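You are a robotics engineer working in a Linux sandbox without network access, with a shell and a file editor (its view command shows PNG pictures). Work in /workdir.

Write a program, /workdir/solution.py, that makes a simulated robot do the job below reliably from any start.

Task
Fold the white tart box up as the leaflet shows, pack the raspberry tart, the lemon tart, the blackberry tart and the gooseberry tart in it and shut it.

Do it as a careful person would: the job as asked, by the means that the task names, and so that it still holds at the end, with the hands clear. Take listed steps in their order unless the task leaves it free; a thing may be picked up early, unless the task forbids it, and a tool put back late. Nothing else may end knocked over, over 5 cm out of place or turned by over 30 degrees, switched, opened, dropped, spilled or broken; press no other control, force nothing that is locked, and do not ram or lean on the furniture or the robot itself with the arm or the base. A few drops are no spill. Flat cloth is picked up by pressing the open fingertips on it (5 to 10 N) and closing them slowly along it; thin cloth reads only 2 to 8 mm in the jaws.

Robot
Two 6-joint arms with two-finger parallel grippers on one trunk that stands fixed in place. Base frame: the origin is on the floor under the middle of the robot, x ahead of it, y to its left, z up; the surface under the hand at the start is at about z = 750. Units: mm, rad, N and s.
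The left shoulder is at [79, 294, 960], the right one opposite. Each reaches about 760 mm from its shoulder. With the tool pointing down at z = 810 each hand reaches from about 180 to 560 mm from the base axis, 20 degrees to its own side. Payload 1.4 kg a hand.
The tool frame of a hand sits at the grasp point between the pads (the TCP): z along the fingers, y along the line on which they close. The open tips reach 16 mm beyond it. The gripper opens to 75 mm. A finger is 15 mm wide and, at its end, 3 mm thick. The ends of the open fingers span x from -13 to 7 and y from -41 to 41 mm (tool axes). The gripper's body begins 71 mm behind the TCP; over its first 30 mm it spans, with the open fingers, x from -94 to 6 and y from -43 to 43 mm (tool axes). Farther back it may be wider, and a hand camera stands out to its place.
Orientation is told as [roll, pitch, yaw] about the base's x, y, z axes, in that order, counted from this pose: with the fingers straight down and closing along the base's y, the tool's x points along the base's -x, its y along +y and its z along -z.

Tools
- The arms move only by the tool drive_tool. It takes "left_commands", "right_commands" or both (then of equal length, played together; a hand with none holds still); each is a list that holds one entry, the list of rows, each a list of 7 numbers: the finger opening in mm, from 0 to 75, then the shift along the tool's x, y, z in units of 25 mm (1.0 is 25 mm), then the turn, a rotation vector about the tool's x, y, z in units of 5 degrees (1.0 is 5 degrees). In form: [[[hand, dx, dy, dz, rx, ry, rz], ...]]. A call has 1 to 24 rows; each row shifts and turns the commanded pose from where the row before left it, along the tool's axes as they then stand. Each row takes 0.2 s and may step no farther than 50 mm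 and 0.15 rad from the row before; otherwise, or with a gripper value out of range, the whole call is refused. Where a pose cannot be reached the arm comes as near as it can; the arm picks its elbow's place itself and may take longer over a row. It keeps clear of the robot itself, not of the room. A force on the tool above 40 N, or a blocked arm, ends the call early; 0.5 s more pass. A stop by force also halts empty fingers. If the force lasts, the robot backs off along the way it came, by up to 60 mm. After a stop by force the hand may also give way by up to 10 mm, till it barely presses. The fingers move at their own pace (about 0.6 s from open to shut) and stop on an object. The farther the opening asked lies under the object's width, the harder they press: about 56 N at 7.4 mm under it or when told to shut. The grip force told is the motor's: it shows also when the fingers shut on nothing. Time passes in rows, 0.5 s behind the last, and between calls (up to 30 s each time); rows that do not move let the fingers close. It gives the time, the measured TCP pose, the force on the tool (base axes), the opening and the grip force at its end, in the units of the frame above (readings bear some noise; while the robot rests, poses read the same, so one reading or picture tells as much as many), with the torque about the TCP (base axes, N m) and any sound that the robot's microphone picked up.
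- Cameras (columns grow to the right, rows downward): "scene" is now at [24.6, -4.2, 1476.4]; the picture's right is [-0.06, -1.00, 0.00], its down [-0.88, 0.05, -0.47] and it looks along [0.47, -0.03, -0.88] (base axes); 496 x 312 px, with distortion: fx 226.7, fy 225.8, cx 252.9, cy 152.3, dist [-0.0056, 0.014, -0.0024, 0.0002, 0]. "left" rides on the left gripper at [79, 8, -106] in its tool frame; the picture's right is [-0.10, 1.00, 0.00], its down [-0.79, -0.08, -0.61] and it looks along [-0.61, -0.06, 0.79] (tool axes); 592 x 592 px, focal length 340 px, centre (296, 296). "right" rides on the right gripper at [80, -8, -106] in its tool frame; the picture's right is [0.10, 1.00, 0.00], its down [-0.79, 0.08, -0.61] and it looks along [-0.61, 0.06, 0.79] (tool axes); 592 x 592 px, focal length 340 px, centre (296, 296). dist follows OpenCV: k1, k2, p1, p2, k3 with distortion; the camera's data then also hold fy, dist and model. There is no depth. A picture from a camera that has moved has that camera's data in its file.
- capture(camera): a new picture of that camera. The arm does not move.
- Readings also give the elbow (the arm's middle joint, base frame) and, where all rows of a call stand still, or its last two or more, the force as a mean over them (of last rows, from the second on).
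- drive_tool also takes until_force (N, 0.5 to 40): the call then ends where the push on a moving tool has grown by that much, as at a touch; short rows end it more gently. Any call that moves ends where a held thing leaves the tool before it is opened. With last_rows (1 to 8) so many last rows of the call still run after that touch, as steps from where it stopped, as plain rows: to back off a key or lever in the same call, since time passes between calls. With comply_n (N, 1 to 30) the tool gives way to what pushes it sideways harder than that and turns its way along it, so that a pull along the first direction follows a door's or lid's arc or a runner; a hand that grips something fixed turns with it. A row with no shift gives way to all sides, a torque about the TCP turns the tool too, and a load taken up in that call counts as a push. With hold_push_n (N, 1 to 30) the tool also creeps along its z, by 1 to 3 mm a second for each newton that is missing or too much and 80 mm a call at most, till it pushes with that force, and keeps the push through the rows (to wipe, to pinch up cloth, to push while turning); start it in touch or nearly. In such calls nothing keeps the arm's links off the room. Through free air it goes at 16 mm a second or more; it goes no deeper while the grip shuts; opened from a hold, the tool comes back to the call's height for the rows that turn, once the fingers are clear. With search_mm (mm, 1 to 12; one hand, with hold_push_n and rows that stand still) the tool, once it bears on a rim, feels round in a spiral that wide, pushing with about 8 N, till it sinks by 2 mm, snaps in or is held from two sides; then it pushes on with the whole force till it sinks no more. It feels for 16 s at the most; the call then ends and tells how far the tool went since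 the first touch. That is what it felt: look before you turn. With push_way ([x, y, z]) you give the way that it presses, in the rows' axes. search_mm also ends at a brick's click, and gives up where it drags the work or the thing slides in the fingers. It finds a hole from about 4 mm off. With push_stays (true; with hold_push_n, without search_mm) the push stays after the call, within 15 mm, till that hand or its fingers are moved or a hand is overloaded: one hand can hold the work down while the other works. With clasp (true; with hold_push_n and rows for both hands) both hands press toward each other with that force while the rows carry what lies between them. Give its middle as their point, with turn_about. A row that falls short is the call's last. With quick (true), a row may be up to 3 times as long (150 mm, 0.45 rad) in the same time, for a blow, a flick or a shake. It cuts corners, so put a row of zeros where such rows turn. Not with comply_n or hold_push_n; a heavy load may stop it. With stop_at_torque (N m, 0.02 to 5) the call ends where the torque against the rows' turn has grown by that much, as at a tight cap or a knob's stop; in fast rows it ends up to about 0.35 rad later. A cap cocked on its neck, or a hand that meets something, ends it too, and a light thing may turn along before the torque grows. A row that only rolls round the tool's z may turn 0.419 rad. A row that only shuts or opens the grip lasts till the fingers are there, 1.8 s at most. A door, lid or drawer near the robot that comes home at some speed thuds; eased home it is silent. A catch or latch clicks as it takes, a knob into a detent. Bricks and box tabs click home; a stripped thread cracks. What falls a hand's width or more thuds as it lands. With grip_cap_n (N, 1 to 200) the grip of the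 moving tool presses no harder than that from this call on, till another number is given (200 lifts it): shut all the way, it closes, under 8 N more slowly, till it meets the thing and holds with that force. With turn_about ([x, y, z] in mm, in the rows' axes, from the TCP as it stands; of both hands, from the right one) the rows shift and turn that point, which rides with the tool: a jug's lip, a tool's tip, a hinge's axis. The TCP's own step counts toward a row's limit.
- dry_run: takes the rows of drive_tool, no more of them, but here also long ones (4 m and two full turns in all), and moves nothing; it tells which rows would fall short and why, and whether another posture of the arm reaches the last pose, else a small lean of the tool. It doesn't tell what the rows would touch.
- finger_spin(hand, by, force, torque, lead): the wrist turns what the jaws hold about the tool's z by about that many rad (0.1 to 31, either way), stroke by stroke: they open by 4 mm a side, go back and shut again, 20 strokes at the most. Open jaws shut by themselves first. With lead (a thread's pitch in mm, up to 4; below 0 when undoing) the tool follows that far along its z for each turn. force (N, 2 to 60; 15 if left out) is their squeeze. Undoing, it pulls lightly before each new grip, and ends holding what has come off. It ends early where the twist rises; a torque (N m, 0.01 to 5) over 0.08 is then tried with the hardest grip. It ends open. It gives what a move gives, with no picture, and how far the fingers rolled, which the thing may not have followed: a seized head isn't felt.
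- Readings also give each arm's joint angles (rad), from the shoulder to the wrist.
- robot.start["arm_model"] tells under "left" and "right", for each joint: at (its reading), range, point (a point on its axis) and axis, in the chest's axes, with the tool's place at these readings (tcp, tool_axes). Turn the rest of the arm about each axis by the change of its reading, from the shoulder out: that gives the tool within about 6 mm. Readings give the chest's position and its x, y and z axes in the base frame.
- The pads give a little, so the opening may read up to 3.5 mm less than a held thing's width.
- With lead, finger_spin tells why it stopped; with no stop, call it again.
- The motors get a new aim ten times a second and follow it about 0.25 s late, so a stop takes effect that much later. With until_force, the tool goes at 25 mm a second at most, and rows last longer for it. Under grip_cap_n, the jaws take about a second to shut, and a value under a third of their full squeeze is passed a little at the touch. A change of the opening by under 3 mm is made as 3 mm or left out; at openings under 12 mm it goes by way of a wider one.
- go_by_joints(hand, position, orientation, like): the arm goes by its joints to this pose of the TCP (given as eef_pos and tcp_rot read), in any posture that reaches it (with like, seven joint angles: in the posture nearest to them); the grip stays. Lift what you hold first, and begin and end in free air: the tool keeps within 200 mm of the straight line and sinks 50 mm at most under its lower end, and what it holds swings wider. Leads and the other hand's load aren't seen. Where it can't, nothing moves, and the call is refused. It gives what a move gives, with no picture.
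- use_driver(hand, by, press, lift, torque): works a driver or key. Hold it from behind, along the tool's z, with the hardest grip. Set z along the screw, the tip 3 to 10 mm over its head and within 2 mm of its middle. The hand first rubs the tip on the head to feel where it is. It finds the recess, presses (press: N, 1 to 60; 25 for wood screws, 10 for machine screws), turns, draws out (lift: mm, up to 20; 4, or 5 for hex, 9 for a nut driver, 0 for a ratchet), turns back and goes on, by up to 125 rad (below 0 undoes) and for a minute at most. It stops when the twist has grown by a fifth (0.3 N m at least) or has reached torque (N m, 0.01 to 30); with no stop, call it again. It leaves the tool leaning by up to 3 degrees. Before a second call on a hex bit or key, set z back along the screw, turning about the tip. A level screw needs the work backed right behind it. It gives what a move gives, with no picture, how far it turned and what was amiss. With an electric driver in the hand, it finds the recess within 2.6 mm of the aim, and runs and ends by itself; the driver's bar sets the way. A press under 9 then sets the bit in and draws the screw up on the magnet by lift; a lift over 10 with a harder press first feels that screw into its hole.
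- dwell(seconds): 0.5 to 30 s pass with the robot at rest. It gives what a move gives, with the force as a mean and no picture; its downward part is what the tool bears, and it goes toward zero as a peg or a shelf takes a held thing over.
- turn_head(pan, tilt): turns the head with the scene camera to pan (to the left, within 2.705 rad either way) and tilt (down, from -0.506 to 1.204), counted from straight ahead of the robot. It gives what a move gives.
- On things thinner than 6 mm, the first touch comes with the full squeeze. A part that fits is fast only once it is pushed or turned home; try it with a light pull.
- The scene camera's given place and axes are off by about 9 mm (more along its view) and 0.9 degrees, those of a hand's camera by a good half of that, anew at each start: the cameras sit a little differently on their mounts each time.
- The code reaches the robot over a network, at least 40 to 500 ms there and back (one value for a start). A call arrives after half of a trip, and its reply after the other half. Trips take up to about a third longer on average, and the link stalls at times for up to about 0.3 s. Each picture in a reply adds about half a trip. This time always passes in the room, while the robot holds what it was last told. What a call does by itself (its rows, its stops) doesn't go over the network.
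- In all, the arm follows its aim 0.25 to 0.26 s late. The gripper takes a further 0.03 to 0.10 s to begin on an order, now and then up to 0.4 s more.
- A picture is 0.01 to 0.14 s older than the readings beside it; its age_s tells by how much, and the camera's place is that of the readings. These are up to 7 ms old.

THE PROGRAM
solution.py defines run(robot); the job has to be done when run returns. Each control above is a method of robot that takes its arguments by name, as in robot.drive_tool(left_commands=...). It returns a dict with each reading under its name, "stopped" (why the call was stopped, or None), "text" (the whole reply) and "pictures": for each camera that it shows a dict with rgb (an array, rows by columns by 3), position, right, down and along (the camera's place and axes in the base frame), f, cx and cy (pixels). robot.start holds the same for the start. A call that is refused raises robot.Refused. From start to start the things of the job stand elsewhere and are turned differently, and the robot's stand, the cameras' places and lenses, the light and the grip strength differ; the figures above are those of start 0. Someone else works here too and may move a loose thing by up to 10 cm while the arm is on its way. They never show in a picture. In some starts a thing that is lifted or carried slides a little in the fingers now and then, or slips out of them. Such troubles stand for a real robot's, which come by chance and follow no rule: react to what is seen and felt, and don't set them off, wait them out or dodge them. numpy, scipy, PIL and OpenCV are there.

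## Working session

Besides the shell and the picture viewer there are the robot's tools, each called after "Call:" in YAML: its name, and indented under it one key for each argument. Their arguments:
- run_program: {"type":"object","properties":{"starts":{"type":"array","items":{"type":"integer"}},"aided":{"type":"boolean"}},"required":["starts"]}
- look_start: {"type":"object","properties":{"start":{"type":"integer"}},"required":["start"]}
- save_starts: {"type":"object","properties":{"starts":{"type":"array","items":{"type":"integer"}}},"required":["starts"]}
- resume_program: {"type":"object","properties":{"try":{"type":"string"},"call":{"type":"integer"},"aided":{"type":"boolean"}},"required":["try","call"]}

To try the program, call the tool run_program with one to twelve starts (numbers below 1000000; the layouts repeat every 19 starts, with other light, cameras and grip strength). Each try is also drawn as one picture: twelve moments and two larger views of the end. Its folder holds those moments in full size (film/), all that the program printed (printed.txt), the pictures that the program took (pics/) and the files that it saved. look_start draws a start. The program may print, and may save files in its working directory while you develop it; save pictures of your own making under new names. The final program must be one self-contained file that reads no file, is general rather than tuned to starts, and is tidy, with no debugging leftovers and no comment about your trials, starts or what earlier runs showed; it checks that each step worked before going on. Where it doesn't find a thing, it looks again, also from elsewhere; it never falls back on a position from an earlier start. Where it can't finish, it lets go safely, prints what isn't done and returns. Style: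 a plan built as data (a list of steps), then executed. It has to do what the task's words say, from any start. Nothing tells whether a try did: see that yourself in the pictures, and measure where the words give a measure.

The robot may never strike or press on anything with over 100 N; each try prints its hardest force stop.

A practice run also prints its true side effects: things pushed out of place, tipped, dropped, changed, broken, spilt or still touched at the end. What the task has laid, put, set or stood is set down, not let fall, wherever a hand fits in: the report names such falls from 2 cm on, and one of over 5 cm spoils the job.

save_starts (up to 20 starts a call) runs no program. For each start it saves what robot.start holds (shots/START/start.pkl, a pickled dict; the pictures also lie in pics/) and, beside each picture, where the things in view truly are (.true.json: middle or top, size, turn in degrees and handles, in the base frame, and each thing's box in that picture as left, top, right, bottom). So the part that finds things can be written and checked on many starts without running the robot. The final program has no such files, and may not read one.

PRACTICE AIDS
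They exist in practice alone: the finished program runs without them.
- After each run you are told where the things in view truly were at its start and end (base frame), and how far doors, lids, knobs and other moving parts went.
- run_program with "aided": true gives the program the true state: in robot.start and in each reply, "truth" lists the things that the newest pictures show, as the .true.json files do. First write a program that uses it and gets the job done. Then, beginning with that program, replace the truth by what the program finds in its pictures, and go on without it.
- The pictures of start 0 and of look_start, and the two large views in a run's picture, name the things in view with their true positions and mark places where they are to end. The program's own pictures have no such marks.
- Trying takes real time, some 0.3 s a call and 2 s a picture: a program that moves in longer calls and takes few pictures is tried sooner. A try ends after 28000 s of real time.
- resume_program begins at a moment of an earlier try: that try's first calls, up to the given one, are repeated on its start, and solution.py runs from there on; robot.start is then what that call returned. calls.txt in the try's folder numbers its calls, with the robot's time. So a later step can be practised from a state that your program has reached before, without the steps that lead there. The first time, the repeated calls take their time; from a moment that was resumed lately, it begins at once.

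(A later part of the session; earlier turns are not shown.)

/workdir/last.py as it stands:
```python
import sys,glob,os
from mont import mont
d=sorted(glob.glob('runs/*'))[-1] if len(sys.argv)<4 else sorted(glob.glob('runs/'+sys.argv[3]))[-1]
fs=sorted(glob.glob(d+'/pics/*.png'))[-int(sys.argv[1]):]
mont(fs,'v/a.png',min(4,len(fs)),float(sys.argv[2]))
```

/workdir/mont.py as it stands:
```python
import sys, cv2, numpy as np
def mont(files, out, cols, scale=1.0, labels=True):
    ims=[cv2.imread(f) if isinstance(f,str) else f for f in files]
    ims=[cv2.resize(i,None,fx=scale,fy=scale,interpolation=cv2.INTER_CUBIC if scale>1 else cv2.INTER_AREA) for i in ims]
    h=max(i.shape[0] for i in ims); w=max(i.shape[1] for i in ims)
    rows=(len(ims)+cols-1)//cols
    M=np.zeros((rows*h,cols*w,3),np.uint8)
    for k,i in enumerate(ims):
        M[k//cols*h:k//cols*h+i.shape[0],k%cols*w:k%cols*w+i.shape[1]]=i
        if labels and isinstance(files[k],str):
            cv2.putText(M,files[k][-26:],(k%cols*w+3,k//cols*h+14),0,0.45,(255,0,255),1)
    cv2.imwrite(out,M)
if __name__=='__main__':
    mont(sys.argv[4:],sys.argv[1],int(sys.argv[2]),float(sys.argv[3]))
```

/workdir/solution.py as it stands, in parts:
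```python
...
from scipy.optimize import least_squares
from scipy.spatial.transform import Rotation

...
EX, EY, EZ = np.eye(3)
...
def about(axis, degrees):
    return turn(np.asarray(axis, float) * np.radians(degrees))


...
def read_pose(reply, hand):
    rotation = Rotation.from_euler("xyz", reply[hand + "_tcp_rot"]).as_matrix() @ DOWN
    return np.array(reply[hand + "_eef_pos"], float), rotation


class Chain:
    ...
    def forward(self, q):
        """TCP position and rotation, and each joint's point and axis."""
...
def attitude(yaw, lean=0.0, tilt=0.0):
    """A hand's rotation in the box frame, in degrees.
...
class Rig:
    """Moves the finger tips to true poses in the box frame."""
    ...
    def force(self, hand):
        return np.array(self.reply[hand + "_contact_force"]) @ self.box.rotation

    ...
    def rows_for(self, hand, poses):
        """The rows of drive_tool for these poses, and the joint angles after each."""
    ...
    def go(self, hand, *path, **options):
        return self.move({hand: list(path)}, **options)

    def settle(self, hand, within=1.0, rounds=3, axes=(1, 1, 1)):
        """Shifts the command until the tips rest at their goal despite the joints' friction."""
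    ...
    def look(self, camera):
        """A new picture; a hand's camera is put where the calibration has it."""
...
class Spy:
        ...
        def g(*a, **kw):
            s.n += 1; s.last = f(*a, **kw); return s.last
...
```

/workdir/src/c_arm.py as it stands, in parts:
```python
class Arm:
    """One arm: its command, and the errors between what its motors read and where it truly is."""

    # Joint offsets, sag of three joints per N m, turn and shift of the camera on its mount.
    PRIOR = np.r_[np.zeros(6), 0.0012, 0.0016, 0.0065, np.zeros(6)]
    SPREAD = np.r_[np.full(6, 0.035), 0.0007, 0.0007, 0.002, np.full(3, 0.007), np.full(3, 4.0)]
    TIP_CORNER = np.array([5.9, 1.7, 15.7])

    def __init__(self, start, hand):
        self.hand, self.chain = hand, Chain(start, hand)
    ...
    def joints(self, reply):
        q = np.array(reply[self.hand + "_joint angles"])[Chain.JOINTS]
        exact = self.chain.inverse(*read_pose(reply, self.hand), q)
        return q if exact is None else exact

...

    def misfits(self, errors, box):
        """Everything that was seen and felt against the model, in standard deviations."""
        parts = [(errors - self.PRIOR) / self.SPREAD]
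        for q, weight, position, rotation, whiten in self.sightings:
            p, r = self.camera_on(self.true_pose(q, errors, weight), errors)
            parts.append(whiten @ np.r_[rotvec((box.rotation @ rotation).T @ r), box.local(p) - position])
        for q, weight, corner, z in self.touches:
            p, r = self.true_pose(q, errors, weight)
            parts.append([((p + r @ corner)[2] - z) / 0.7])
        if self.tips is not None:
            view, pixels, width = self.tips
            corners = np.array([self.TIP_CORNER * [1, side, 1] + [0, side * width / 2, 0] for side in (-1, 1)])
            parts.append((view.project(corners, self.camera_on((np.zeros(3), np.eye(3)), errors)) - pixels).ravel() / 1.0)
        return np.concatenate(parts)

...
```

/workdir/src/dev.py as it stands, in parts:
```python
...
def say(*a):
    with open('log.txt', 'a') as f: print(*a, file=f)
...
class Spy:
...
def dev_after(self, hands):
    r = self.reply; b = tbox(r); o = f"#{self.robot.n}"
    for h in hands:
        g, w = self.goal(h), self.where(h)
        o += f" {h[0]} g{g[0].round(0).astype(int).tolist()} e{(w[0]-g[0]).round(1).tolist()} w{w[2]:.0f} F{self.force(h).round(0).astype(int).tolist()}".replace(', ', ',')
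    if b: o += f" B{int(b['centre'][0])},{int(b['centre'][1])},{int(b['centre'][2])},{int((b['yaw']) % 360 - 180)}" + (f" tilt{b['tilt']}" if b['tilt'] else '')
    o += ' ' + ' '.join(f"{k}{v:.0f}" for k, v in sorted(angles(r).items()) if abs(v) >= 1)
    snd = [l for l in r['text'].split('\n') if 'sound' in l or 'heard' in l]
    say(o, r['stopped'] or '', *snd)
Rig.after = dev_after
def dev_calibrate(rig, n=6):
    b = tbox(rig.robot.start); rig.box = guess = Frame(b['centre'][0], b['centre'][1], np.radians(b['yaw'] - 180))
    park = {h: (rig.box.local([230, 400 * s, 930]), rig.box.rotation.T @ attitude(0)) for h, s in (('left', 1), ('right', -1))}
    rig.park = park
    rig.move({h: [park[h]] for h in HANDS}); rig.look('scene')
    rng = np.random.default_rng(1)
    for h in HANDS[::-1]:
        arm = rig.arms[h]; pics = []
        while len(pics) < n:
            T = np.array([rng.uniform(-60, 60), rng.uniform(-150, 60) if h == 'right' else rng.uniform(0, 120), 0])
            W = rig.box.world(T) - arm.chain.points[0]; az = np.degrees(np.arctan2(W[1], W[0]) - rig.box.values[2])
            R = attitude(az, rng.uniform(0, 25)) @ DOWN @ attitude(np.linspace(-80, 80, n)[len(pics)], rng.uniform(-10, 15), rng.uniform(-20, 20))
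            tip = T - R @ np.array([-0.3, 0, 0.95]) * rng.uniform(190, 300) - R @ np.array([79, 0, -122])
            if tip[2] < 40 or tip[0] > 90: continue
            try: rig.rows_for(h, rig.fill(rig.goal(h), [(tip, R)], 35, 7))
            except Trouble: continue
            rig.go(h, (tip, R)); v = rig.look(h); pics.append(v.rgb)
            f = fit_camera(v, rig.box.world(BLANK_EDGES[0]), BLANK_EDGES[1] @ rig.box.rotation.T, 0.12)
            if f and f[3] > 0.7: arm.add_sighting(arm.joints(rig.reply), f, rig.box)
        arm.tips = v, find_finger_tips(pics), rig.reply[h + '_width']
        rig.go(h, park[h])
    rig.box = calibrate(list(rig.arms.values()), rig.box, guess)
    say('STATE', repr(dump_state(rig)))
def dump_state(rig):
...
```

View /workdir/v/a.png

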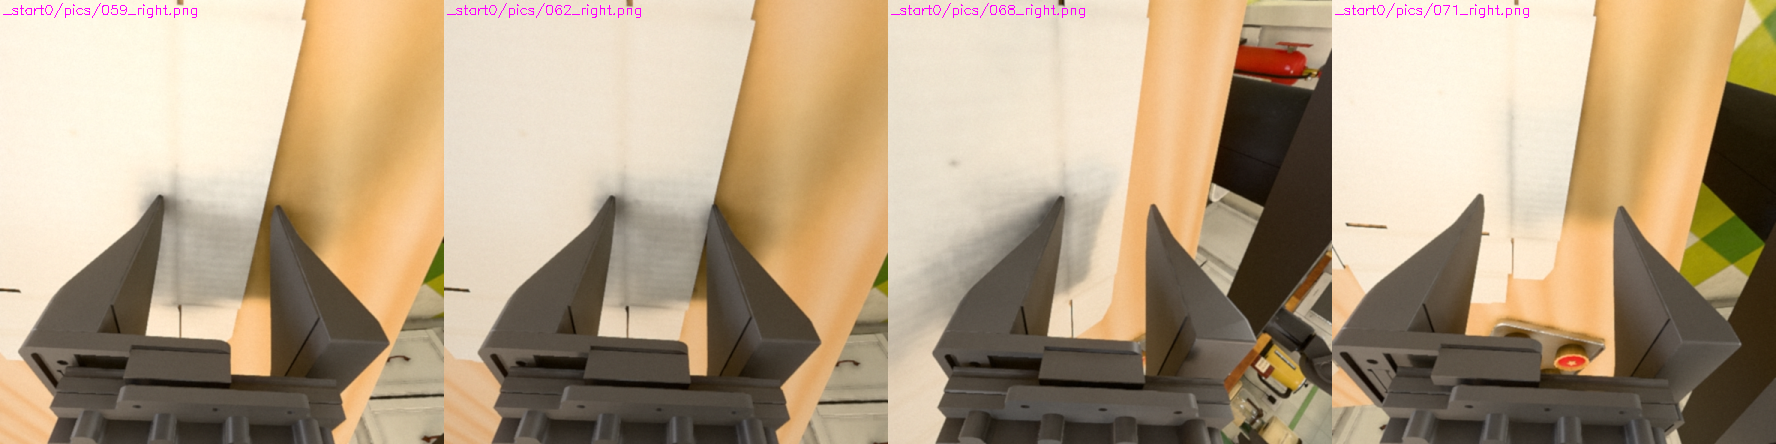

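View /workdir/runs/006_start0/film.png

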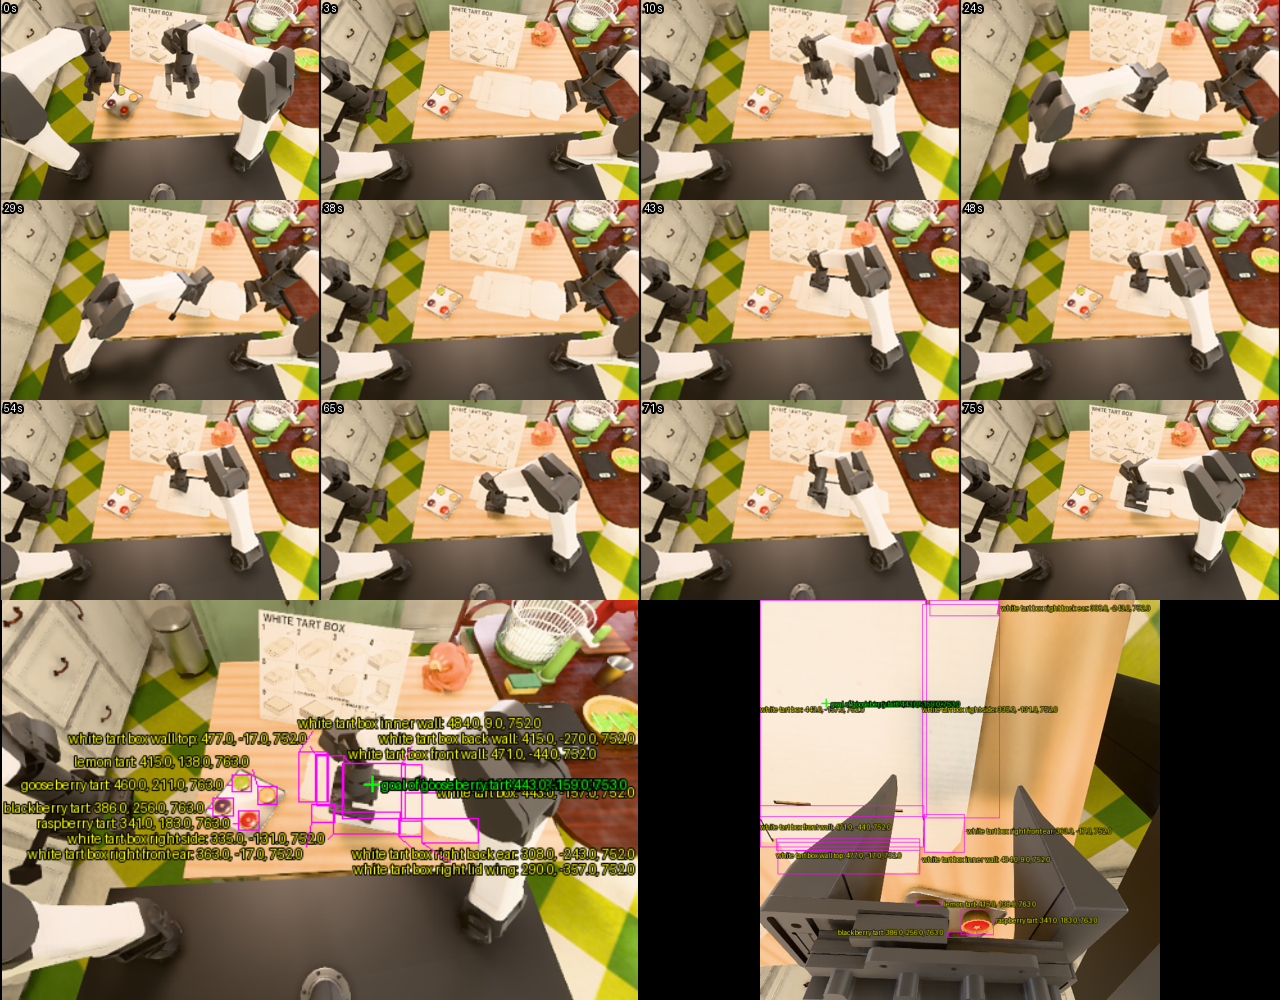

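```bash
cd /workdir; cat >> src/dev.py <<'E'
import base64, io
RESUME = None
class _P(pickle.Pickler):
    def persistent_id(s, o): return 'spy' if isinstance(o, Spy) else None
    def reducer_override(s, o):
        if isinstance(o, type) and o.__name__ in globals() and globals()[o.__name__] is o and o.__module__ == __name__:
            return eval, (f"__import__('builtins').DEVG['{o.__name__}']",)
        return NotImplemented
import builtins; builtins.DEVG = globals()
def checkpoint(rig, name, extra=None):
    reply = rig.reply; rig.reply = {k: v for k, v in reply.items() if k != 'pictures'}
    for a in rig.arms.values():
        if a.tips is not None: a.tips[0].rgb = None
    f = io.BytesIO(); _P(f).dump((rig, rig.robot.n, extra)); rig.reply = reply
    open(f'ck_{name}_{rig.robot.n}.pkl', 'wb').write(f.getvalue()); say('== checkpoint', name, rig.robot.n)
def restore(robot):
    spy = Spy(robot)
    class U(pickle.Unpickler):
        def persistent_load(s, pid): return spy
    rig, spy.n, extra = U(io.BytesIO(base64.b64decode(RESUME))).load()
    return rig, extra
E
sed -i "s/    say('STATE', repr(dump_state(rig)))/    checkpoint(rig, 'cal')/" src/dev.py
cat > mkx.py <<'E'
"""mkx.py [run-glob checkpoint]: builds solution.py from src + dev + exp.py"""
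import sys,glob,base64
s='\n\n'.join(open(f).read() for f in sorted(glob.glob('src/[a-z]_*.py'))+['src/dev.py','exp.py'])
if len(sys.argv)>2:
    f=sorted(glob.glob(f'runs/{sys.argv[1]}*/ck_{sys.argv[2]}_*.pkl'))[-1]; print(f)
    s+=f"\nRESUME={base64.b64encode(open(f,'rb').read())!r}\n"
open('solution.py','w').write(s); compile(s,'s','exec')
E
cat > lg <<'E'
#!/bin/bash
d=$(ls -d /workdir/runs/${2}* | tail -1); echo $d; tail -n ${1:-60} $d/log.txt | cut -c1-170; tail -5 $d/printed.txt 2>/dev/null | cut -c1-300
E
chmod +x lg
cat > exp.py <<'E'
def run(robot):
    rig = Rig(Spy(robot)); dev_calibrate(rig)
    h='right'; R=attitude(90)
    for t0,y in ((-6,0),):
        say('one hand lift',t0)
        Q=about(EY,t0)
        rig.go(h,([-108,y,25],Q@R,70)); rig.go(h,([-108,y,12],Q@R),rest=2); rig.settle(h)
        rig.go(h,([-108,y,-4],Q@R),speed=5)
        rig.go(h,([-108,y,-4],Q@R,50),rest=5,grip_cap_n=10); rig.look(h)
        P=np.array([-80,y,-1.])
        for a in (0,5,10,20,30,40):
            Q=about(EY,a)
            rig.go(h,(P+Q@[-28,0,0],Q@R,45),spin=3)
        rig.look(h)
        rig.go(h,(P+Q@[-28,0,8],Q@R,75),rest=3)
        rig.go(h,([-111,0,80],R))
        rig.look(h)
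E
python3 mkx.py
```

```text
(no output)
```

Call:
run_program:
  starts: [0]
  aided: true

```text
start 0: the program ran to its end; ended at 60 s after 45 calls; force stops 0; side effects: none; picture: runs/007_start0/film.png
truly, at the start (base frame, mm): white tart box middle [444.0, -156.0, 751.0], turned 166.0 degrees; raspberry tart middle [341.0, 183.0, 763.0], turned -32.0 degrees; white tart box inside top [444.0, -158.0, 753.0], turned 166.0 degrees; lemon tart middle [415.0, 138.0, 763.0], turned -32.0 degrees; blackberry tart middle [386.0, 256.0, 763.0], turned -32.0 degrees; gooseberry tart middle [460.0, 211.0, 763.0], turned -32.0 degrees; white tart box right side middle [336.0, -129.0, 751.0], turned to 0.0 degrees (shut 90.0, open 0.0); small baking sheet middle [401.0, 197.0, 755.0], turned -32.0 degrees; white tart box right front ear middle [365.0, -16.0, 751.0], turned to -0.0 degrees (shut 90.0, open 0.0); white tart box right back ear middle [309.0, -242.0, 751.0], turned to 0.0 degrees (shut 90.0, open 0.0); white tart box front wall middle [472.0, -44.0, 751.0], turned to -0.0 degrees (shut 90.0, open 0.0); white tart box wall top middle [479.0, -17.0, 751.0], turned to -0.0 degrees (shut 90.0, open 0.0); white tart box inner wall middle [486.0, 10.0, 751.0], turned to 0.0 degrees (shut 90.0, open 0.0); white tart box back wall middle [416.0, -269.0, 751.0], turned to -0.0 degrees (shut 90.0, open 0.0); white tart box left side middle [552.0, -183.0, 751.0], turned to 0.0 degrees (shut 90.0, open 0.0); white tart box left front ear middle [580.0, -69.0, 751.0], turned to -0.0 degrees (shut 90.0, open 0.0)
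truly, at the end (base frame, mm): white tart box middle [457.0, -162.0, 752.0], turned 164.0 degrees; raspberry tart middle [341.0, 183.0, 763.0], turned -32.0 degrees; white tart box inside top [456.0, -164.0, 753.0], turned 164.0 degrees; lemon tart middle [415.0, 138.0, 763.0], turned -32.0 degrees; blackberry tart middle [386.0, 256.0, 763.0], turned -32.0 degrees; gooseberry tart middle [460.0, 211.0, 763.0], turned -32.0 degrees; white tart box right side middle [350.0, -131.0, 752.0], turned to 0.0 degrees (shut 90.0, open 0.0); white tart box right back ear middle [318.0, -242.0, 752.0], turned to 0.0 degrees (shut 90.0, open 0.0); white tart box right front ear middle [383.0, -18.0, 752.0], turned to 0.0 degrees (shut 90.0, open 0.0); white tart box back wall middle [424.0, -274.0, 751.0], turned to -0.0 degrees (shut 90.0, open 0.0); white tart box front wall middle [489.0, -51.0, 752.0], turned to 0.0 degrees (shut 90.0, open 0.0); white tart box wall top middle [497.0, -24.0, 752.0], turned to -0.0 degrees (shut 90.0, open 0.0); white tart box inner wall middle [505.0, 2.0, 752.0], turned to -0.0 degrees (shut 90.0, open 0.0); white tart box right lid wing middle [295.0, -355.0, 752.0], turned to 0.0 degrees (shut 90.0, open 0.0); white tart box left side middle [563.0, -193.0, 752.0], turned to 0.0 degrees (shut 90.0, open 0.0); white tart box lid middle [393.0, -380.0, 751.0], turned to 0.0 degrees (shut 90.0, open 0.0)
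truly, parts that move: white tart box right side turns from 90 (shut) to 0 (open) degrees: 0 at the start, 0 to 0 on the way, 0 at the end; white tart box right front ear turns from 90 (shut) to 0 (open) degrees: -0 at the start, -0 to -0 on the way, 0 at the end; white tart box right back ear turns from 90 (shut) to 0 (open) degrees: 0 at the start, 0 to 0 on the way, 0 at the end; white tart box front wall turns from 90 (shut) to 0 (open) degrees: -0 at the start, -0 to -0 on the way, 0 at the end; white tart box wall top turns from 90 (shut) to 0 (open) degrees: -0 at the start, -0 to -0 on the way, -0 at the end; white tart box inner wall turns from 90 (shut) to 0 (open) degrees: 0 at the start, 0 to 0 on the way, -0 at the end; white tart box back wall turns from 90 (shut) to 0 (open) degrees: -0 at the start, -0 to -0 on the way, -0 at the end; white tart box left side turns from 90 (shut) to 0 (open) degrees: 0 at the start, 0 to 0 on the way, 0 at the end
```

```bash
cd /workdir; ./lg 16; python3 last.py 3 0.7
```

```text
/workdir/runs/007_start0
== checkpoint cal 28
one hand lift -6
#29 r g[-108,0,25] e[-2.9,-2.6,0.8] w72 F[-2,-3,2] B444,-156,751,-14  
#30 r g[-108,0,12] e[-0.6,-1.3,1.0] w72 F[-2,-3,2] B444,-156,751,-14  
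#31 r g[-108,0,12] e[0.1,0.9,0.6] w72 F[-2,-4,2] B444,-156,751,-14  
#32 r g[-108,0,12] e[0.0,0.5,-0.3] w72 F[0,-1,4] B444,-156,751,-14  
#33 r g[-108,0,-4] e[-2.8,-1.9,6.9] w69 F[0,0,26] B444,-156,751,-14  
#34 r g[-108,0,-4] e[-10.3,-2.5,5.5] w51 F[-2,4,25] B444,-156,751,-14  
#36 r g[-108,0,-1] e[-6.6,-2.2,4.4] w44 F[-7,0,15] B444,-157,752,-14  
#37 r g[-108,0,1] e[-6.6,-1.7,4.1] w45 F[-6,-1,12] B444,-157,751,-14  
#38 r g[-108,0,4] e[-6.7,-1.7,3.6] w45 F[-4,-1,9] B444,-157,751,-14  
#39 r g[-106,0,9] e[-6.8,-1.6,3.0] w45 F[-4,-2,6] B444,-157,751,-14  
#40 r g[-104,0,13] e[-2.7,-1.3,2.5] w45 F[-6,-3,4] B449,-159,751,-15  
#41 r g[-101,0,17] e[-1.0,-0.9,1.9] w45 F[-5,-3,3] B450,-159,751,-15  
#43 r g[-96,0,23] e[-6.0,0.1,6.0] w75 F[-7,-4,4] B457,-162,751,-16  
#44 r g[-111,0,80] e[-2.9,-0.4,-3.4] w75 F[3,5,-1] B457,-162,752,-16  
```

```bash
cd /workdir; cat > exp.py <<'E'
def finger(point, R, w, side):
    return np.array(point, float) - R[:, 1] * side * w / 2, R, w
def run(robot):
    rig, _ = restore(robot)
    L=attitude(-60,30)
    rig.go('left',([30,50,40],L,0)); rig.go('left',([30,50,-5],L),speed=10)
    h='right'; R=about(EY,-10)@attitude(90); y=-20
    rig.go(h,finger([-143,y,25],R,75,1)); rig.go(h,finger([-143,y,8],R,75,1),rest=2); rig.settle(h)
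    rig.go(h,finger([-143,y,-2],R,75,1),speed=5)
    rig.go(h,finger([-129,y,-1],R,75,1),speed=3); rig.look(h)
    for a in (5,10,20,30,45,60):
        rig.go(h,finger(np.array([-86.5,y,1.5])+about(EY,a)@[-43,0,-1],R,75,1),speed=3)
    rig.look(h)
    rig.go(h,finger(np.array([-86.5,y,1.5])+about(EY,a)@[-65,0,-1],R,75,1),speed=5)
    rig.go(h,([-111,y,100],R))
    rig.look(h)
E
python3 mkx.py 007 cal
```

```text
runs/007_start0/ck_cal_28.pkl
```

Call:
resume_program:
  try: "007_start0"
  call: 28
  aided: true

```text
start 0: the program ran to its end; ended at 62 s after 19 calls; force stops 0; side effects: tart box is still touched; picture: runs/008_start0/film.png
truly, at the start (base frame, mm): white tart box middle [444.0, -156.0, 751.0], turned 166.0 degrees; raspberry tart middle [341.0, 183.0, 763.0], turned -32.0 degrees; white tart box inside top [444.0, -158.0, 753.0], turned 166.0 degrees; lemon tart middle [415.0, 138.0, 763.0], turned -32.0 degrees; blackberry tart middle [386.0, 256.0, 763.0], turned -32.0 degrees; gooseberry tart middle [460.0, 211.0, 763.0], turned -32.0 degrees; white tart box right side middle [336.0, -129.0, 751.0], turned to 0.0 degrees (shut 90.0, open 0.0); small baking sheet middle [401.0, 197.0, 755.0], turned -32.0 degrees; white tart box right front ear middle [365.0, -16.0, 751.0], turned to -0.0 degrees (shut 90.0, open 0.0); white tart box right back ear middle [309.0, -242.0, 751.0], turned to 0.0 degrees (shut 90.0, open 0.0); white tart box front wall middle [472.0, -44.0, 751.0], turned to -0.0 degrees (shut 90.0, open 0.0); white tart box wall top middle [479.0, -17.0, 751.0], turned to -0.0 degrees (shut 90.0, open 0.0); white tart box inner wall middle [486.0, 10.0, 751.0], turned to 0.0 degrees (shut 90.0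, open 0.0); white tart box back wall middle [416.0, -269.0, 751.0], turned to -0.0 degrees (shut 90.0, open 0.0); white tart box left side middle [552.0, -183.0, 751.0], turned to 0.0 degrees (shut 90.0, open 0.0); white tart box left front ear middle [580.0, -69.0, 751.0], turned to -0.0 degrees (shut 90.0, open 0.0)
truly, at the end (base frame, mm): white tart box middle [444.0, -157.0, 751.0], turned 166.0 degrees; raspberry tart middle [341.0, 183.0, 763.0], turned -32.0 degrees; white tart box inside top [444.0, -158.0, 753.0], turned 166.0 degrees; lemon tart middle [415.0, 138.0, 763.0], turned -32.0 degrees; blackberry tart middle [386.0, 256.0, 763.0], turned -32.0 degrees; gooseberry tart middle [460.0, 211.0, 763.0], turned -32.0 degrees; white tart box front wall middle [473.0, -44.0, 751.0], turned to 0.0 degrees (shut 90.0, open 0.0); white tart box right side middle [337.0, -130.0, 751.0], turned to 0.0 degrees (shut 90.0, open 0.0); white tart box wall top middle [479.0, -17.0, 752.0], turned to -0.0 degrees (shut 90.0, open 0.0); white tart box left side middle [552.0, -184.0, 751.0], turned to 0.0 degrees (shut 90.0, open 0.0); white tart box left front ear middle [581.0, -70.0, 751.0], turned to 0.0 degrees (shut 90.0, open 0.0); white tart box inner wall middle [486.0, 10.0, 752.0], turned to -0.0 degrees (shut 90.0, open 0.0); white tart box right back ear middle [309.0, -242.0, 751.0], turned to 0.0 degrees (shut 90.0, open 0.0); white tart box right front ear middle [365.0, -16.0, 751.0], turned to 0.0 degrees (shut 90.0, open 0.0); white tart box back wall middle [416.0, -269.0, 751.0], turned to 0.0 degrees (shut 90.0, open 0.0); white tart box right lid wing middle [290.0, -356.0, 751.0], turned to -0.0 degrees (shut 90.0, open 0.0)
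truly, parts that move: white tart box right side turns from 90 (shut) to 0 (open) degrees: 0 at the start, 0 to 0 on the way, 0 at the end; white tart box right front ear turns from 90 (shut) to 0 (open) degrees: -0 at the start, -0 to -0 on the way, 0 at the end; white tart box right back ear turns from 90 (shut) to 0 (open) degrees: 0 at the start, 0 to 0 on the way, 0 at the end; white tart box front wall turns from 90 (shut) to 0 (open) degrees: -0 at the start, -0 to -0 on the way, 0 at the end; white tart box wall top turns from 90 (shut) to 0 (open) degrees: -0 at the start, -0 to -0 on the way, -0 at the end; white tart box inner wall turns from 90 (shut) to 0 (open) degrees: 0 at the start, 0 to 0 on the way, -0 at the end; white tart box back wall turns from 90 (shut) to 0 (open) degrees: -0 at the start, -0 to -0 on the way, 0 at the end; white tart box left side turns from 90 (shut) to 0 (open) degrees: 0 at the start, 0 to 0 on the way, 0 at the end
```

```bash
cd /workdir; ./lg 18; python3 last.py 3 0.7
```

```text
/workdir/runs/008_start0
#29 l g[30,50,40] e[7.6,-5.3,4.1] w0 F[-5,2,0] B444,-156,751,-14  
#30 l g[30,50,-5] e[-2.5,0.6,7.6] w0 F[4,-1,12] B444,-156,751,-14  
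#31 r g[-106,-20,32] e[-4.8,-1.9,-0.9] w75 F[-3,-3,1] B444,-156,751,-14  
#32 r g[-106,-20,15] e[-1.8,0.3,0.0] w75 F[0,0,2] B444,-156,751,-14  
#33 r g[-106,-20,15] e[-1.2,0.4,-0.7] w75 F[-2,-3,2] B444,-156,751,-14  
#34 r g[-106,-20,15] e[-0.1,-0.5,-0.8] w75 F[-1,-2,0] B444,-156,751,-14  
#35 r g[-106,-20,5] e[0.7,-1.2,3.3] w75 F[-2,-1,9] B444,-156,751,-14  
#36 r g[-92,-20,6] e[-12.1,-1.8,0.8] w75 F[-6,-2,9] B444,-156,751,-14  
#38 r g[-93,-20,11] e[-11.7,-1.8,-4.4] w75 F[-6,-2,9] B444,-156,751,-14  
#39 r g[-92,-20,14] e[-12.1,-1.8,-8.2] w75 F[-5,-2,9] B444,-157,751,-14  
#40 r g[-90,-20,22] e[-13.8,-1.8,-15.5] w75 F[-5,-1,8] B444,-157,751,-14  
#41 r g[-87,-20,29] e[-16.9,-1.8,-22.3] w75 F[-6,-1,9] B444,-157,751,-14  
#42 r g[-81,-20,38] e[-23.5,-1.8,-31.4] w75 F[-5,0,9] B444,-157,751,-14  
#43 r g[-72,-20,45] e[-32.2,-1.8,-38.4] w75 F[-6,-1,9] B444,-157,751,-14  
#45 r g[-83,-20,64] e[-20.9,0.3,-41.0] w75 F[3,3,-3] B444,-157,751,-14  
#46 r g[-111,-20,100] e[-19.4,3.1,-39.7] w75 F[3,3,-2] B444,-157,751,-14  
```

```bash
cd /workdir; python3 - <<'E'
s=open('src/dev.py').read()
s=s.replace("""snd = [l for l in r['text'].split('\\n') if 'sound' in l or 'heard' in l]""","""snd = [l for l in r['text'].split('\\n') if not l.startswith(('t:', 'left_', 'right_', 'chest', 'head pan', 'left joints allow', 'right joints allow', 'stopped'))]""")
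open('src/dev.py','w').write(s)
E
sed -i 's/cut -c1-170/cut -c1-${W:-200}/' lg
python3 mkx.py 007 cal; sed -n 28,50p runs/008_start0/calls.txt | tr '\n' ';'; python3 mont.py v/a.png 2 1 runs/008_start0/film/1[01]*
```

```text
runs/007_start0/ck_cal_28.pkl
28 38.0 s drive_tool;29 41.9 s drive_tool;30 43.5 s drive_tool;31 46.6 s drive_tool;32 47.7 s drive_tool;33 48.5 s drive_tool;34 49.3 s drive_tool;35 50.2 s drive_tool;36 51.8 s drive_tool;37 51.9 s capture;38 52.9 s drive_tool;39 53.9 s drive_tool;40 55.0 s drive_tool;41 56.2 s drive_tool;42 57.6 s drive_tool;43 58.8 s drive_tool;44 58.8 s capture;45 60.4 s drive_tool;46 61.4 s drive_tool;47 61.5 s capture;
```

Call:
resume_program:
  try: "007_start0"
  call: 28
  aided: true

```text
start 0: the program ran to its end; ended at 62 s after 19 calls; force stops 0; side effects: tart box is still touched; picture: runs/009_start0/film.png
truly, at the start (base frame, mm): white tart box middle [444.0, -156.0, 751.0], turned 166.0 degrees; raspberry tart middle [341.0, 183.0, 763.0], turned -32.0 degrees; white tart box inside top [444.0, -158.0, 753.0], turned 166.0 degrees; lemon tart middle [415.0, 138.0, 763.0], turned -32.0 degrees; blackberry tart middle [386.0, 256.0, 763.0], turned -32.0 degrees; gooseberry tart middle [460.0, 211.0, 763.0], turned -32.0 degrees; white tart box right side middle [336.0, -129.0, 751.0], turned to 0.0 degrees (shut 90.0, open 0.0); small baking sheet middle [401.0, 197.0, 755.0], turned -32.0 degrees; white tart box right front ear middle [365.0, -16.0, 751.0], turned to -0.0 degrees (shut 90.0, open 0.0); white tart box right back ear middle [309.0, -242.0, 751.0], turned to 0.0 degrees (shut 90.0, open 0.0); white tart box front wall middle [472.0, -44.0, 751.0], turned to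 -0.0 degrees (shut 90.0, open 0.0); white tart box wall top middle [479.0, -17.0, 751.0], turned to -0.0 degrees (shut 90.0, open 0.0); white tart box inner wall middle [486.0, 10.0, 751.0], turned to 0.0 degrees (shut 90.0, open 0.0); white tart box back wall middle [416.0, -269.0, 751.0], turned to -0.0 degrees (shut 90.0, open 0.0); white tart box left side middle [552.0, -183.0, 751.0], turned to 0.0 degrees (shut 90.0, open 0.0); white tart box left front ear middle [580.0, -69.0, 751.0], turned to -0.0 degrees (shut 90.0, open 0.0)
truly, at the end (base frame, mm): white tart box middle [445.0, -157.0, 751.0], turned 166.0 degrees; raspberry tart middle [341.0, 183.0, 763.0], turned -32.0 degrees; white tart box inside top [444.0, -159.0, 753.0], turned 166.0 degrees; white tart box front wall middle [473.0, -44.0, 751.0], turned to 0.0 degrees (shut 90.0, open 0.0); white tart box right side middle [337.0, -130.0, 751.0], turned to 0.0 degrees (shut 90.0, open 0.0); white tart box wall top middle [480.0, -17.0, 752.0], turned to -0.0 degrees (shut 90.0, open 0.0); white tart box left side middle [553.0, -184.0, 751.0], turned to 0.0 degrees (shut 90.0, open 0.0); white tart box left front ear middle [581.0, -70.0, 752.0], turned to 0.0 degrees (shut 90.0, open 0.0); white tart box inner wall middle [487.0, 9.0, 752.0], turned to -0.0 degrees (shut 90.0, open 0.0); white tart box right back ear middle [309.0, -242.0, 751.0], turned to 0.0 degrees (shut 90.0, open 0.0); white tart box right front ear middle [366.0, -16.0, 751.0], turned to 0.0 degrees (shut 90.0, open 0.0); white tart box back wall middle [416.0, -270.0, 751.0], turned to 0.0 degrees (shut 90.0, open 0.0); white tart box left back ear middle [524.0, -296.0, 752.0], turned to 0.0 degrees (shut 90.0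, open 0.0); white tart box right lid wing middle [291.0, -356.0, 752.0], turned to 0.0 degrees (shut 90.0, open 0.0); white tart box lid middle [389.0, -377.0, 751.0], turned to -0.0 degrees (shut 90.0, open 0.0); tart box leaflet middle [747.0, -53.0, 883.0], turned -106.0 degrees
truly, parts that move: white tart box right side turns from 90 (shut) to 0 (open) degrees: 0 at the start, 0 to 0 on the way, 0 at the end; white tart box right front ear turns from 90 (shut) to 0 (open) degrees: -0 at the start, -0 to -0 on the way, 0 at the end; white tart box right back ear turns from 90 (shut) to 0 (open) degrees: 0 at the start, 0 to 0 on the way, 0 at the end; white tart box front wall turns from 90 (shut) to 0 (open) degrees: -0 at the start, -0 to -0 on the way, 0 at the end; white tart box wall top turns from 90 (shut) to 0 (open) degrees: -0 at the start, -0 to -0 on the way, -0 at the end; white tart box inner wall turns from 90 (shut) to 0 (open) degrees: 0 at the start, 0 to 0 on the way, -0 at the end; white tart box back wall turns from 90 (shut) to 0 (open) degrees: -0 at the start, -0 to -0 on the way, 0 at the end; white tart box left side turns from 90 (shut) to 0 (open) degrees: 0 at the start, 0 to 0 on the way, 0 at the end
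```

```bash
cd /workdir; W=400 ./lg 9
```

```text
/workdir/runs/009_start0
#36 r g[-92,-20,6] e[-11.8,-1.9,0.7] w75 F[-6,-1,10] B445,-157,751,-14   right hand out of reach, approached as far as the arm can: row 5 (row 5: the arm would meet the other arm; short by 3.0 mm and 0.0 rad)
#38 r g[-93,-20,11] e[-11.2,-1.8,-4.5] w75 F[-6,-1,9] B445,-157,751,-14   right hand out of reach, approached as far as the arm can: row 2 (row 2: the arm would meet the other arm; short by 3.0 mm and 0.0 rad)
#39 r g[-92,-20,14] e[-11.6,-1.8,-8.2] w75 F[-5,-1,8] B445,-157,751,-14  
#40 r g[-90,-20,22] e[-13.4,-1.8,-15.5] w75 F[-5,0,7] B445,-157,751,-14  
#41 r g[-87,-20,29] e[-16.4,-1.8,-22.3] w75 F[-6,-1,8] B445,-157,751,-14  
#42 r g[-81,-20,38] e[-23.1,-1.8,-31.4] w75 F[-5,1,8] B445,-157,751,-14   right hand out of reach, approached as far as the arm can: row 4 (row 4: the arm would meet the other arm; short by 3.0 mm and 0.0 rad)
#43 r g[-72,-20,45] e[-31.8,-1.8,-38.5] w75 F[-5,0,8] B445,-157,751,-14   right hand out of reach, approached as far as the arm can: row 3 (row 3: the arm would meet the other arm; short by 3.0 mm and 0.0 rad)
#45 r g[-83,-20,64] e[-21.5,0.4,-40.9] w75 F[2,2,-3] B445,-157,751,-14  
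#46 r g[-111,-20,100] e[-19.7,3.3,-39.2] w75 F[3,3,-1] B445,-157,751,-14  
```

```bash
cd /workdir
sed -i 's/L=attitude(-60,30)/L=attitude(-100,30)/; s/\[30,50,/[55,55,/g; s/y=-20/y=-30/' exp.py; python3 mkx.py 007 cal
```

```text
runs/007_start0/ck_cal_28.pkl
```

Call:
resume_program:
  try: "007_start0"
  call: 28
  aided: true

```text
start 0: the program crashed; ended at 38 s after 0 calls; force stops 0; side effects: none; picture: runs/010_start0/film.png
truly, at the start (base frame, mm): white tart box middle [444.0, -156.0, 751.0], turned 166.0 degrees; raspberry tart middle [341.0, 183.0, 763.0], turned -32.0 degrees; white tart box inside top [444.0, -158.0, 753.0], turned 166.0 degrees; lemon tart middle [415.0, 138.0, 763.0], turned -32.0 degrees; blackberry tart middle [386.0, 256.0, 763.0], turned -32.0 degrees; gooseberry tart middle [460.0, 211.0, 763.0], turned -32.0 degrees; white tart box right side middle [336.0, -129.0, 751.0], turned to 0.0 degrees (shut 90.0, open 0.0); small baking sheet middle [401.0, 197.0, 755.0], turned -32.0 degrees; white tart box right front ear middle [365.0, -16.0, 751.0], turned to -0.0 degrees (shut 90.0, open 0.0); white tart box right back ear middle [309.0, -242.0, 751.0], turned to 0.0 degrees (shut 90.0, open 0.0); white tart box front wall middle [472.0, -44.0, 751.0], turned to -0.0 degrees (shut 90.0, open 0.0); white tart box wall top middle [479.0, -17.0, 751.0], turned to -0.0 degrees (shut 90.0, open 0.0); white tart box inner wall middle [486.0, 10.0, 751.0], turned to 0.0 degrees (shut 90.0, open 0.0); white tart box back wall middle [416.0, -269.0, 751.0], turned to -0.0 degrees (shut 90.0, open 0.0); white tart box left side middle [552.0, -183.0, 751.0], turned to 0.0 degrees (shut 90.0, open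 0.0); white tart box left front ear middle [580.0, -69.0, 751.0], turned to -0.0 degrees (shut 90.0, open 0.0)
truly, at the end (base frame, mm): white tart box middle [444.0, -156.0, 751.0], turned 166.0 degrees; raspberry tart middle [341.0, 183.0, 763.0], turned -32.0 degrees; white tart box inside top [444.0, -158.0, 753.0], turned 166.0 degrees; lemon tart middle [415.0, 138.0, 763.0], turned -32.0 degrees; blackberry tart middle [386.0, 256.0, 763.0], turned -32.0 degrees; gooseberry tart middle [460.0, 211.0, 763.0], turned -32.0 degrees; white tart box right lid wing middle [290.0, -356.0, 751.0], turned to 0.0 degrees (shut 90.0, open 0.0); white tart box lid middle [389.0, -377.0, 751.0], turned to 0.0 degrees (shut 90.0, open 0.0); white tart box lid flap middle [363.0, -480.0, 751.0], turned to 0.0 degrees (shut 90.0, open 0.0); white tart box right back ear middle [309.0, -242.0, 751.0], turned to 0.0 degrees (shut 90.0, open 0.0); white tart box back wall middle [416.0, -269.0, 751.0], turned to -0.0 degrees (shut 90.0, open 0.0); white tart box left lid wing middle [487.0, -405.0, 751.0], turned to 0.0 degrees (shut 90.0, open 0.0); small baking sheet middle [401.0, 197.0, 755.0], turned -32.0 degrees; white tart box right side middle [336.0, -129.0, 751.0], turned to 0.0 degrees (shut 90.0, open 0.0); white tart box left back ear middle [524.0, -296.0, 751.0], turned to 0.0 degrees (shut 90.0, open 0.0); white tart box left side middle [552.0, -183.0, 751.0], turned to 0.0 degrees (shut 90.0, open 0.0)
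truly, parts that move: white tart box right side turns from 90 (shut) to 0 (open) degrees: 0 at the start, 0 to 0 on the way, 0 at the end; white tart box right front ear turns from 90 (shut) to 0 (open) degrees: -0 at the start, -0 to -0 on the way, -0 at the end; white tart box right back ear turns from 90 (shut) to 0 (open) degrees: 0 at the start, 0 to 0 on the way, 0 at the end; white tart box front wall turns from 90 (shut) to 0 (open) degrees: -0 at the start, -0 to -0 on the way, -0 at the end; white tart box wall top turns from 90 (shut) to 0 (open) degrees: -0 at the start, -0 to -0 on the way, -0 at the end; white tart box inner wall turns from 90 (shut) to 0 (open) degrees: 0 at the start, 0 to 0 on the way, 0 at the end; white tart box back wall turns from 90 (shut) to 0 (open) degrees: -0 at the start, -0 to -0 on the way, -0 at the end; white tart box left side turns from 90 (shut) to 0 (open) degrees: 0 at the start, 0 to 0 on the way, 0 at the end
Traceback (most recent call last):
  File "solution.py", line 555, in run
    rig.go('left',([55,55,40],L,0)); rig.go('left',([55,55,-5],L),speed=10)
    ~~~~~~^^^^^^^^^^^^^^^^^^^^^^^^^
  File "solution.py", line 448, in go
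    return self.move({hand: list(path)}, **options)
           ~~~~~~~~~^^^^^^^^^^^^^^^^^^^^^^^^^^^^^^^
  File "solution.py", line 428, in move
    planned = {hand: self.rows_for(hand, path + path[-1:] * (count - len(path))) for hand, path in poses.items()}
                     ~~~~~~~~~~~~~^^^^^^^^^^^^^^^^^^^^^^^^^^^^^^^^^^^^^^^^^^^^^^
  File "solution.py", line 416, in rows_for
    raise Trouble(f"the {hand} hand cannot reach {np.round(pose[0])} of the box")
<run_path>.Trouble: the left hand cannot reach [ 11. 103.  56.] of the box
```

```bash
cd /workdir; ./lg 11; python3 last.py 3 0.7
```

```text
/workdir/runs/010_start0
    planned = {hand: self.rows_for(hand, path + path[-1:] * (count - len(path))) for hand, path in poses.items()}
                     ~~~~~~~~~~~~~^^^^^^^^^^^^^^^^^^^^^^^^^^^^^^^^^^^^^^^^^^^^^^
  File "solution.py", line 416, in rows_for
    raise Trouble(f"the {hand} hand cannot reach {np.round(pose[0])} of the box")
<run_path>.Trouble: the left hand cannot reach [ 11. 103.  56.] of the boxtail: cannot open '/workdir/runs/010_start0/log.txt' for reading: No such file or directory
Traceback (most recent call last):
  File "/workdir/last.py", line 5, in <module>
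    mont(fs,'v/a.png',min(4,len(fs)),float(sys.argv[2]))
    ~~~~^^^^^^^^^^^^^^^^^^^^^^^^^^^^^^^^^^^^^^^^^^^^^^^^
  File "/workdir/mont.py", line 5, in mont
    h=max(i.shape[0] for i in ims); w=max(i.shape[1] for i in ims)
ValueError: max() iterable argument is empty
```

```bash
cd /workdir; python3 - <<'E'
s=open('src/c_arm.py').read()
s=s.replace('''class Arm:
''','''def hand_balls(width):
    """The hand as balls (x, y, z, radius) in the tool frame."""
    finger = [(1, 1, 12, 4), (-3, 2, 0, 7), (-1, 4, -16, 7), (-16, 4, -14, 8), (-2, 6, -34, 9), (-22, 7, -32, 10),
              (-38, 7, -36, 9), (-3, 10, -54, 10), (-28, 10, -54, 12), (-56, 10, -54, 11), (-84, 10, -60, 11)]
    balls = [(x, side * (y + width / 2), z, r) for x, y, z, r in finger for side in (-1, 1)]
    balls += [(x, y, -80, 17) for x in (-10, -44, -78) for y in (-28, 0, 28)]
    balls += [(-44, 0, z, 31) for z in (-112, -140, -168)] + [(79, 0, -112, 21), (45, 0, -120, 9), (15, 0, -122, 9)]
    return np.array(balls, float)


def gap_between(a, b):
    """The least distance between two sets of balls."""
    return (np.linalg.norm(a[:, None, :3] - b[None, :, :3], axis=2) - a[:, None, 3] - b[None, :, 3]).min()


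class Arm:
''',1)
s=s.replace('''    def misfits(self, errors, box):''','''    def balls(self, q, width):
        """The hand, wrist and forearm as balls in the base frame."""
        position, rotation, points, _ = self.chain.forward(q + self.errors[:6])
        balls = hand_balls(width)
        balls[:, :3] = balls[:, :3] @ rotation.T + position
        links = [np.r_[points[2] + (points[3] - points[2]) * share, 42] for share in np.linspace(0, 1, 7)]
        return np.vstack([balls, np.r_[points[4], 42], np.r_[(points[3] + points[4]) / 2, 40]] + links)

    def misfits(self, errors, box):''',1)
open('src/c_arm.py','w').write(s)
E
cat > fake.py <<'E'
"""kinematic stand-in: checks reach and arm-arm clearance of a resumed experiment"""
import runpy,sys,os,numpy as np,pickle,traceback
G=runpy.run_path('solution.py'); g=G['run'].__globals__
os.makedirs('/tmp/fk',exist_ok=True); os.chdir('/tmp/fk'); open('log.txt','w')
class Fake:
    class Refused(Exception): pass
    start={}
    def rep(s):
        r={'text':'','stopped':None,'t':0}
        for h,a in s.rig.arms.items():
            p,R=a.chain.forward(a.q)[:2]
            r[h+'_eef_pos']=p; r[h+'_tcp_rot']=g['Rotation'].from_matrix(R@g['DOWN']).as_euler('xyz'); r[h+'_joint angles']=np.insert(a.q,2,0)
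            r[h+'_width']=a.width; r[h+'_contact_force']=[0,0,0]; r[h+'_gripper_force']=0
        return r
    def __getattr__(s,k): return lambda **kw: s.rep()
F=Fake(); old=g['restore']
def restore(robot):
    rig,e=old(robot); F.rig=rig; return rig,e
g['restore']=restore; g['checkpoint']=lambda *a,**k:None
Rig=g['Rig']; rows_for=Rig.rows_for; pend={}
def rf(self,hand,poses):
    o=rows_for(self,hand,poses); pend[hand]=o; return o
Rig.rows_for=rf
def after(self,hands):
    self.reply=F.rep(); n=len(pend[hands[0]][0]); worst=1e9; low=1e9
    for i in range(n):
        B=[a.balls(pend[h][1][i],pend[h][0][i][0]) if h in hands else a.balls(a.q,a.width) for h,a in self.arms.items()]
        worst=min(worst,g['gap_between'](*B)); low=min(low,min((b[4:,2]-b[4:,3]).min()-750 for b in B))
    if worst<30 or low<2: print('call',self.robot.n,hands,'gap',round(worst),'low',round(low))
Rig.after=after; Rig.look=lambda s,c: s.robot.capture(camera=c)
try: G['run'](F); print('fake ok')
except Exception as e: print('FAKE FAIL',repr(e),[f'{f.name}:{f.line[:80]}' for f in traceback.extract_tb(e.__traceback__)[1:-2]][-3:])
E
for v in "-60 30 30 50" "-60 45 55 55" "-70 45 55 55" "-80 45 40 60"; do set -- $v; sed -i "s/L=attitude(.*/L=attitude($1,$2)/; s/rig.go('left',.*/rig.go('left',([$3,$4,40],L,0)); rig.go('left',([$3,$4,-5],L),speed=10)/" exp.py; python3 mkx.py 007 cal >/dev/null; echo $v; python3 fake.py; done
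```

```text
-60 30 30 50
call 31 ['right'] gap 20 low 29
call 32 ['right'] gap 28 low 29
call 34 ['right'] gap 20 low 22
call 36 ['right'] gap 20 low 25
call 37 ['right'] gap 20 low 29
call 38 ['right'] gap 18 low 29
call 39 ['right'] gap 14 low 29
call 40 ['right'] gap 8 low 29
call 41 ['right'] gap 1 low 29
call 43 ['right'] gap 1 low 29
call 44 ['right'] gap 9 low 29
fake ok
-60 45 55 55
fake ok
-70 45 55 55
fake ok
-80 45 40 60
call 41 ['right'] gap 22 low 19
call 43 ['right'] gap 25 low 19
fake ok
```

```bash
cd /workdir; set -- -60 45 55 55; sed -i "s/L=attitude(.*/L=attitude($1,$2)/; s/rig.go('left',.*/rig.go('left',([$3,$4,40],L,0)); rig.go('left',([$3,$4,-5],L),speed=10)/" exp.py; python3 mkx.py 007 cal
```

```text
runs/007_start0/ck_cal_28.pkl
```

Call:
resume_program:
  try: "007_start0"
  call: 28
  aided: true

```text
start 0: the program ran to its end; ended at 62 s after 19 calls; force stops 0; side effects: tart box is still touched; picture: runs/011_start0/film.png
truly, at the start (base frame, mm): white tart box middle [444.0, -156.0, 751.0], turned 166.0 degrees; raspberry tart middle [341.0, 183.0, 763.0], turned -32.0 degrees; white tart box inside top [444.0, -158.0, 753.0], turned 166.0 degrees; lemon tart middle [415.0, 138.0, 763.0], turned -32.0 degrees; blackberry tart middle [386.0, 256.0, 763.0], turned -32.0 degrees; gooseberry tart middle [460.0, 211.0, 763.0], turned -32.0 degrees; white tart box right side middle [336.0, -129.0, 751.0], turned to 0.0 degrees (shut 90.0, open 0.0); small baking sheet middle [401.0, 197.0, 755.0], turned -32.0 degrees; white tart box right front ear middle [365.0, -16.0, 751.0], turned to -0.0 degrees (shut 90.0, open 0.0); white tart box right back ear middle [309.0, -242.0, 751.0], turned to 0.0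 degrees (shut 90.0, open 0.0); white tart box front wall middle [472.0, -44.0, 751.0], turned to -0.0 degrees (shut 90.0, open 0.0); white tart box wall top middle [479.0, -17.0, 751.0], turned to -0.0 degrees (shut 90.0, open 0.0); white tart box inner wall middle [486.0, 10.0, 751.0], turned to 0.0 degrees (shut 90.0, open 0.0); white tart box back wall middle [416.0, -269.0, 751.0], turned to -0.0 degrees (shut 90.0, open 0.0); white tart box left side middle [552.0, -183.0, 751.0], turned to 0.0 degrees (shut 90.0, open 0.0); white tart box left front ear middle [580.0, -69.0, 751.0], turned to -0.0 degrees (shut 90.0, open 0.0)
truly, at the end (base frame, mm): white tart box middle [447.0, -159.0, 751.0], turned 166.0 degrees; raspberry tart middle [341.0, 183.0, 763.0], turned -32.0 degrees; white tart box inside top [446.0, -161.0, 753.0], turned 166.0 degrees; lemon tart middle [415.0, 138.0, 763.0], turned -32.0 degrees; blackberry tart middle [386.0, 256.0, 763.0], turned -32.0 degrees; white tart box front wall middle [476.0, -46.0, 752.0], turned to 0.0 degrees (shut 90.0, open 0.0); white tart box left front ear middle [584.0, -73.0, 752.0], turned to 0.0 degrees (shut 90.0, open 0.0); white tart box left side middle [555.0, -187.0, 752.0], turned to 0.0 degrees (shut 90.0, open 0.0); white tart box wall top middle [483.0, -19.0, 752.0], turned to -0.0 degrees (shut 90.0, open 0.0); white tart box right side middle [339.0, -131.0, 752.0], turned to 0.6 degrees (shut 90.0, open 0.0); white tart box inner wall middle [490.0, 7.0, 752.0], turned to -0.0 degrees (shut 90.0, open 0.0); white tart box right back ear middle [311.0, -243.0, 752.0], turned to 0.0 degrees (shut 90.0, open 0.0); white tart box right front ear middle [369.0, -18.0, 752.0], turned to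 0.0 degrees (shut 90.0, open 0.0); white tart box back wall middle [418.0, -272.0, 751.0], turned to -0.0 degrees (shut 90.0, open 0.0); white tart box left back ear middle [526.0, -299.0, 752.0], turned to 0.0 degrees (shut 90.0, open 0.0); white tart box right lid wing middle [291.0, -357.0, 752.0], turned to 0.0 degrees (shut 90.0, open 0.0)
truly, parts that move: white tart box right side turns from 90 (shut) to 0 (open) degrees: 0 at the start, 0 to 0.6 on the way, 0.6 at the end; white tart box right front ear turns from 90 (shut) to 0 (open) degrees: -0 at the start, -0 to -0 on the way, 0 at the end; white tart box right back ear turns from 90 (shut) to 0 (open) degrees: 0 at the start, 0 to 0 on the way, 0 at the end; white tart box front wall turns from 90 (shut) to 0 (open) degrees: -0 at the start, -0 to -0 on the way, 0 at the end; white tart box wall top turns from 90 (shut) to 0 (open) degrees: -0 at the start, -0 to -0 on the way, -0 at the end; white tart box inner wall turns from 90 (shut) to 0 (open) degrees: 0 at the start, 0 to 0 on the way, -0 at the end; white tart box back wall turns from 90 (shut) to 0 (open) degrees: -0 at the start, -0 to -0 on the way, -0 at the end; white tart box left side turns from 90 (shut) to 0 (open) degrees: 0 at the start, 0 to 0 on the way, 0 at the end
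```

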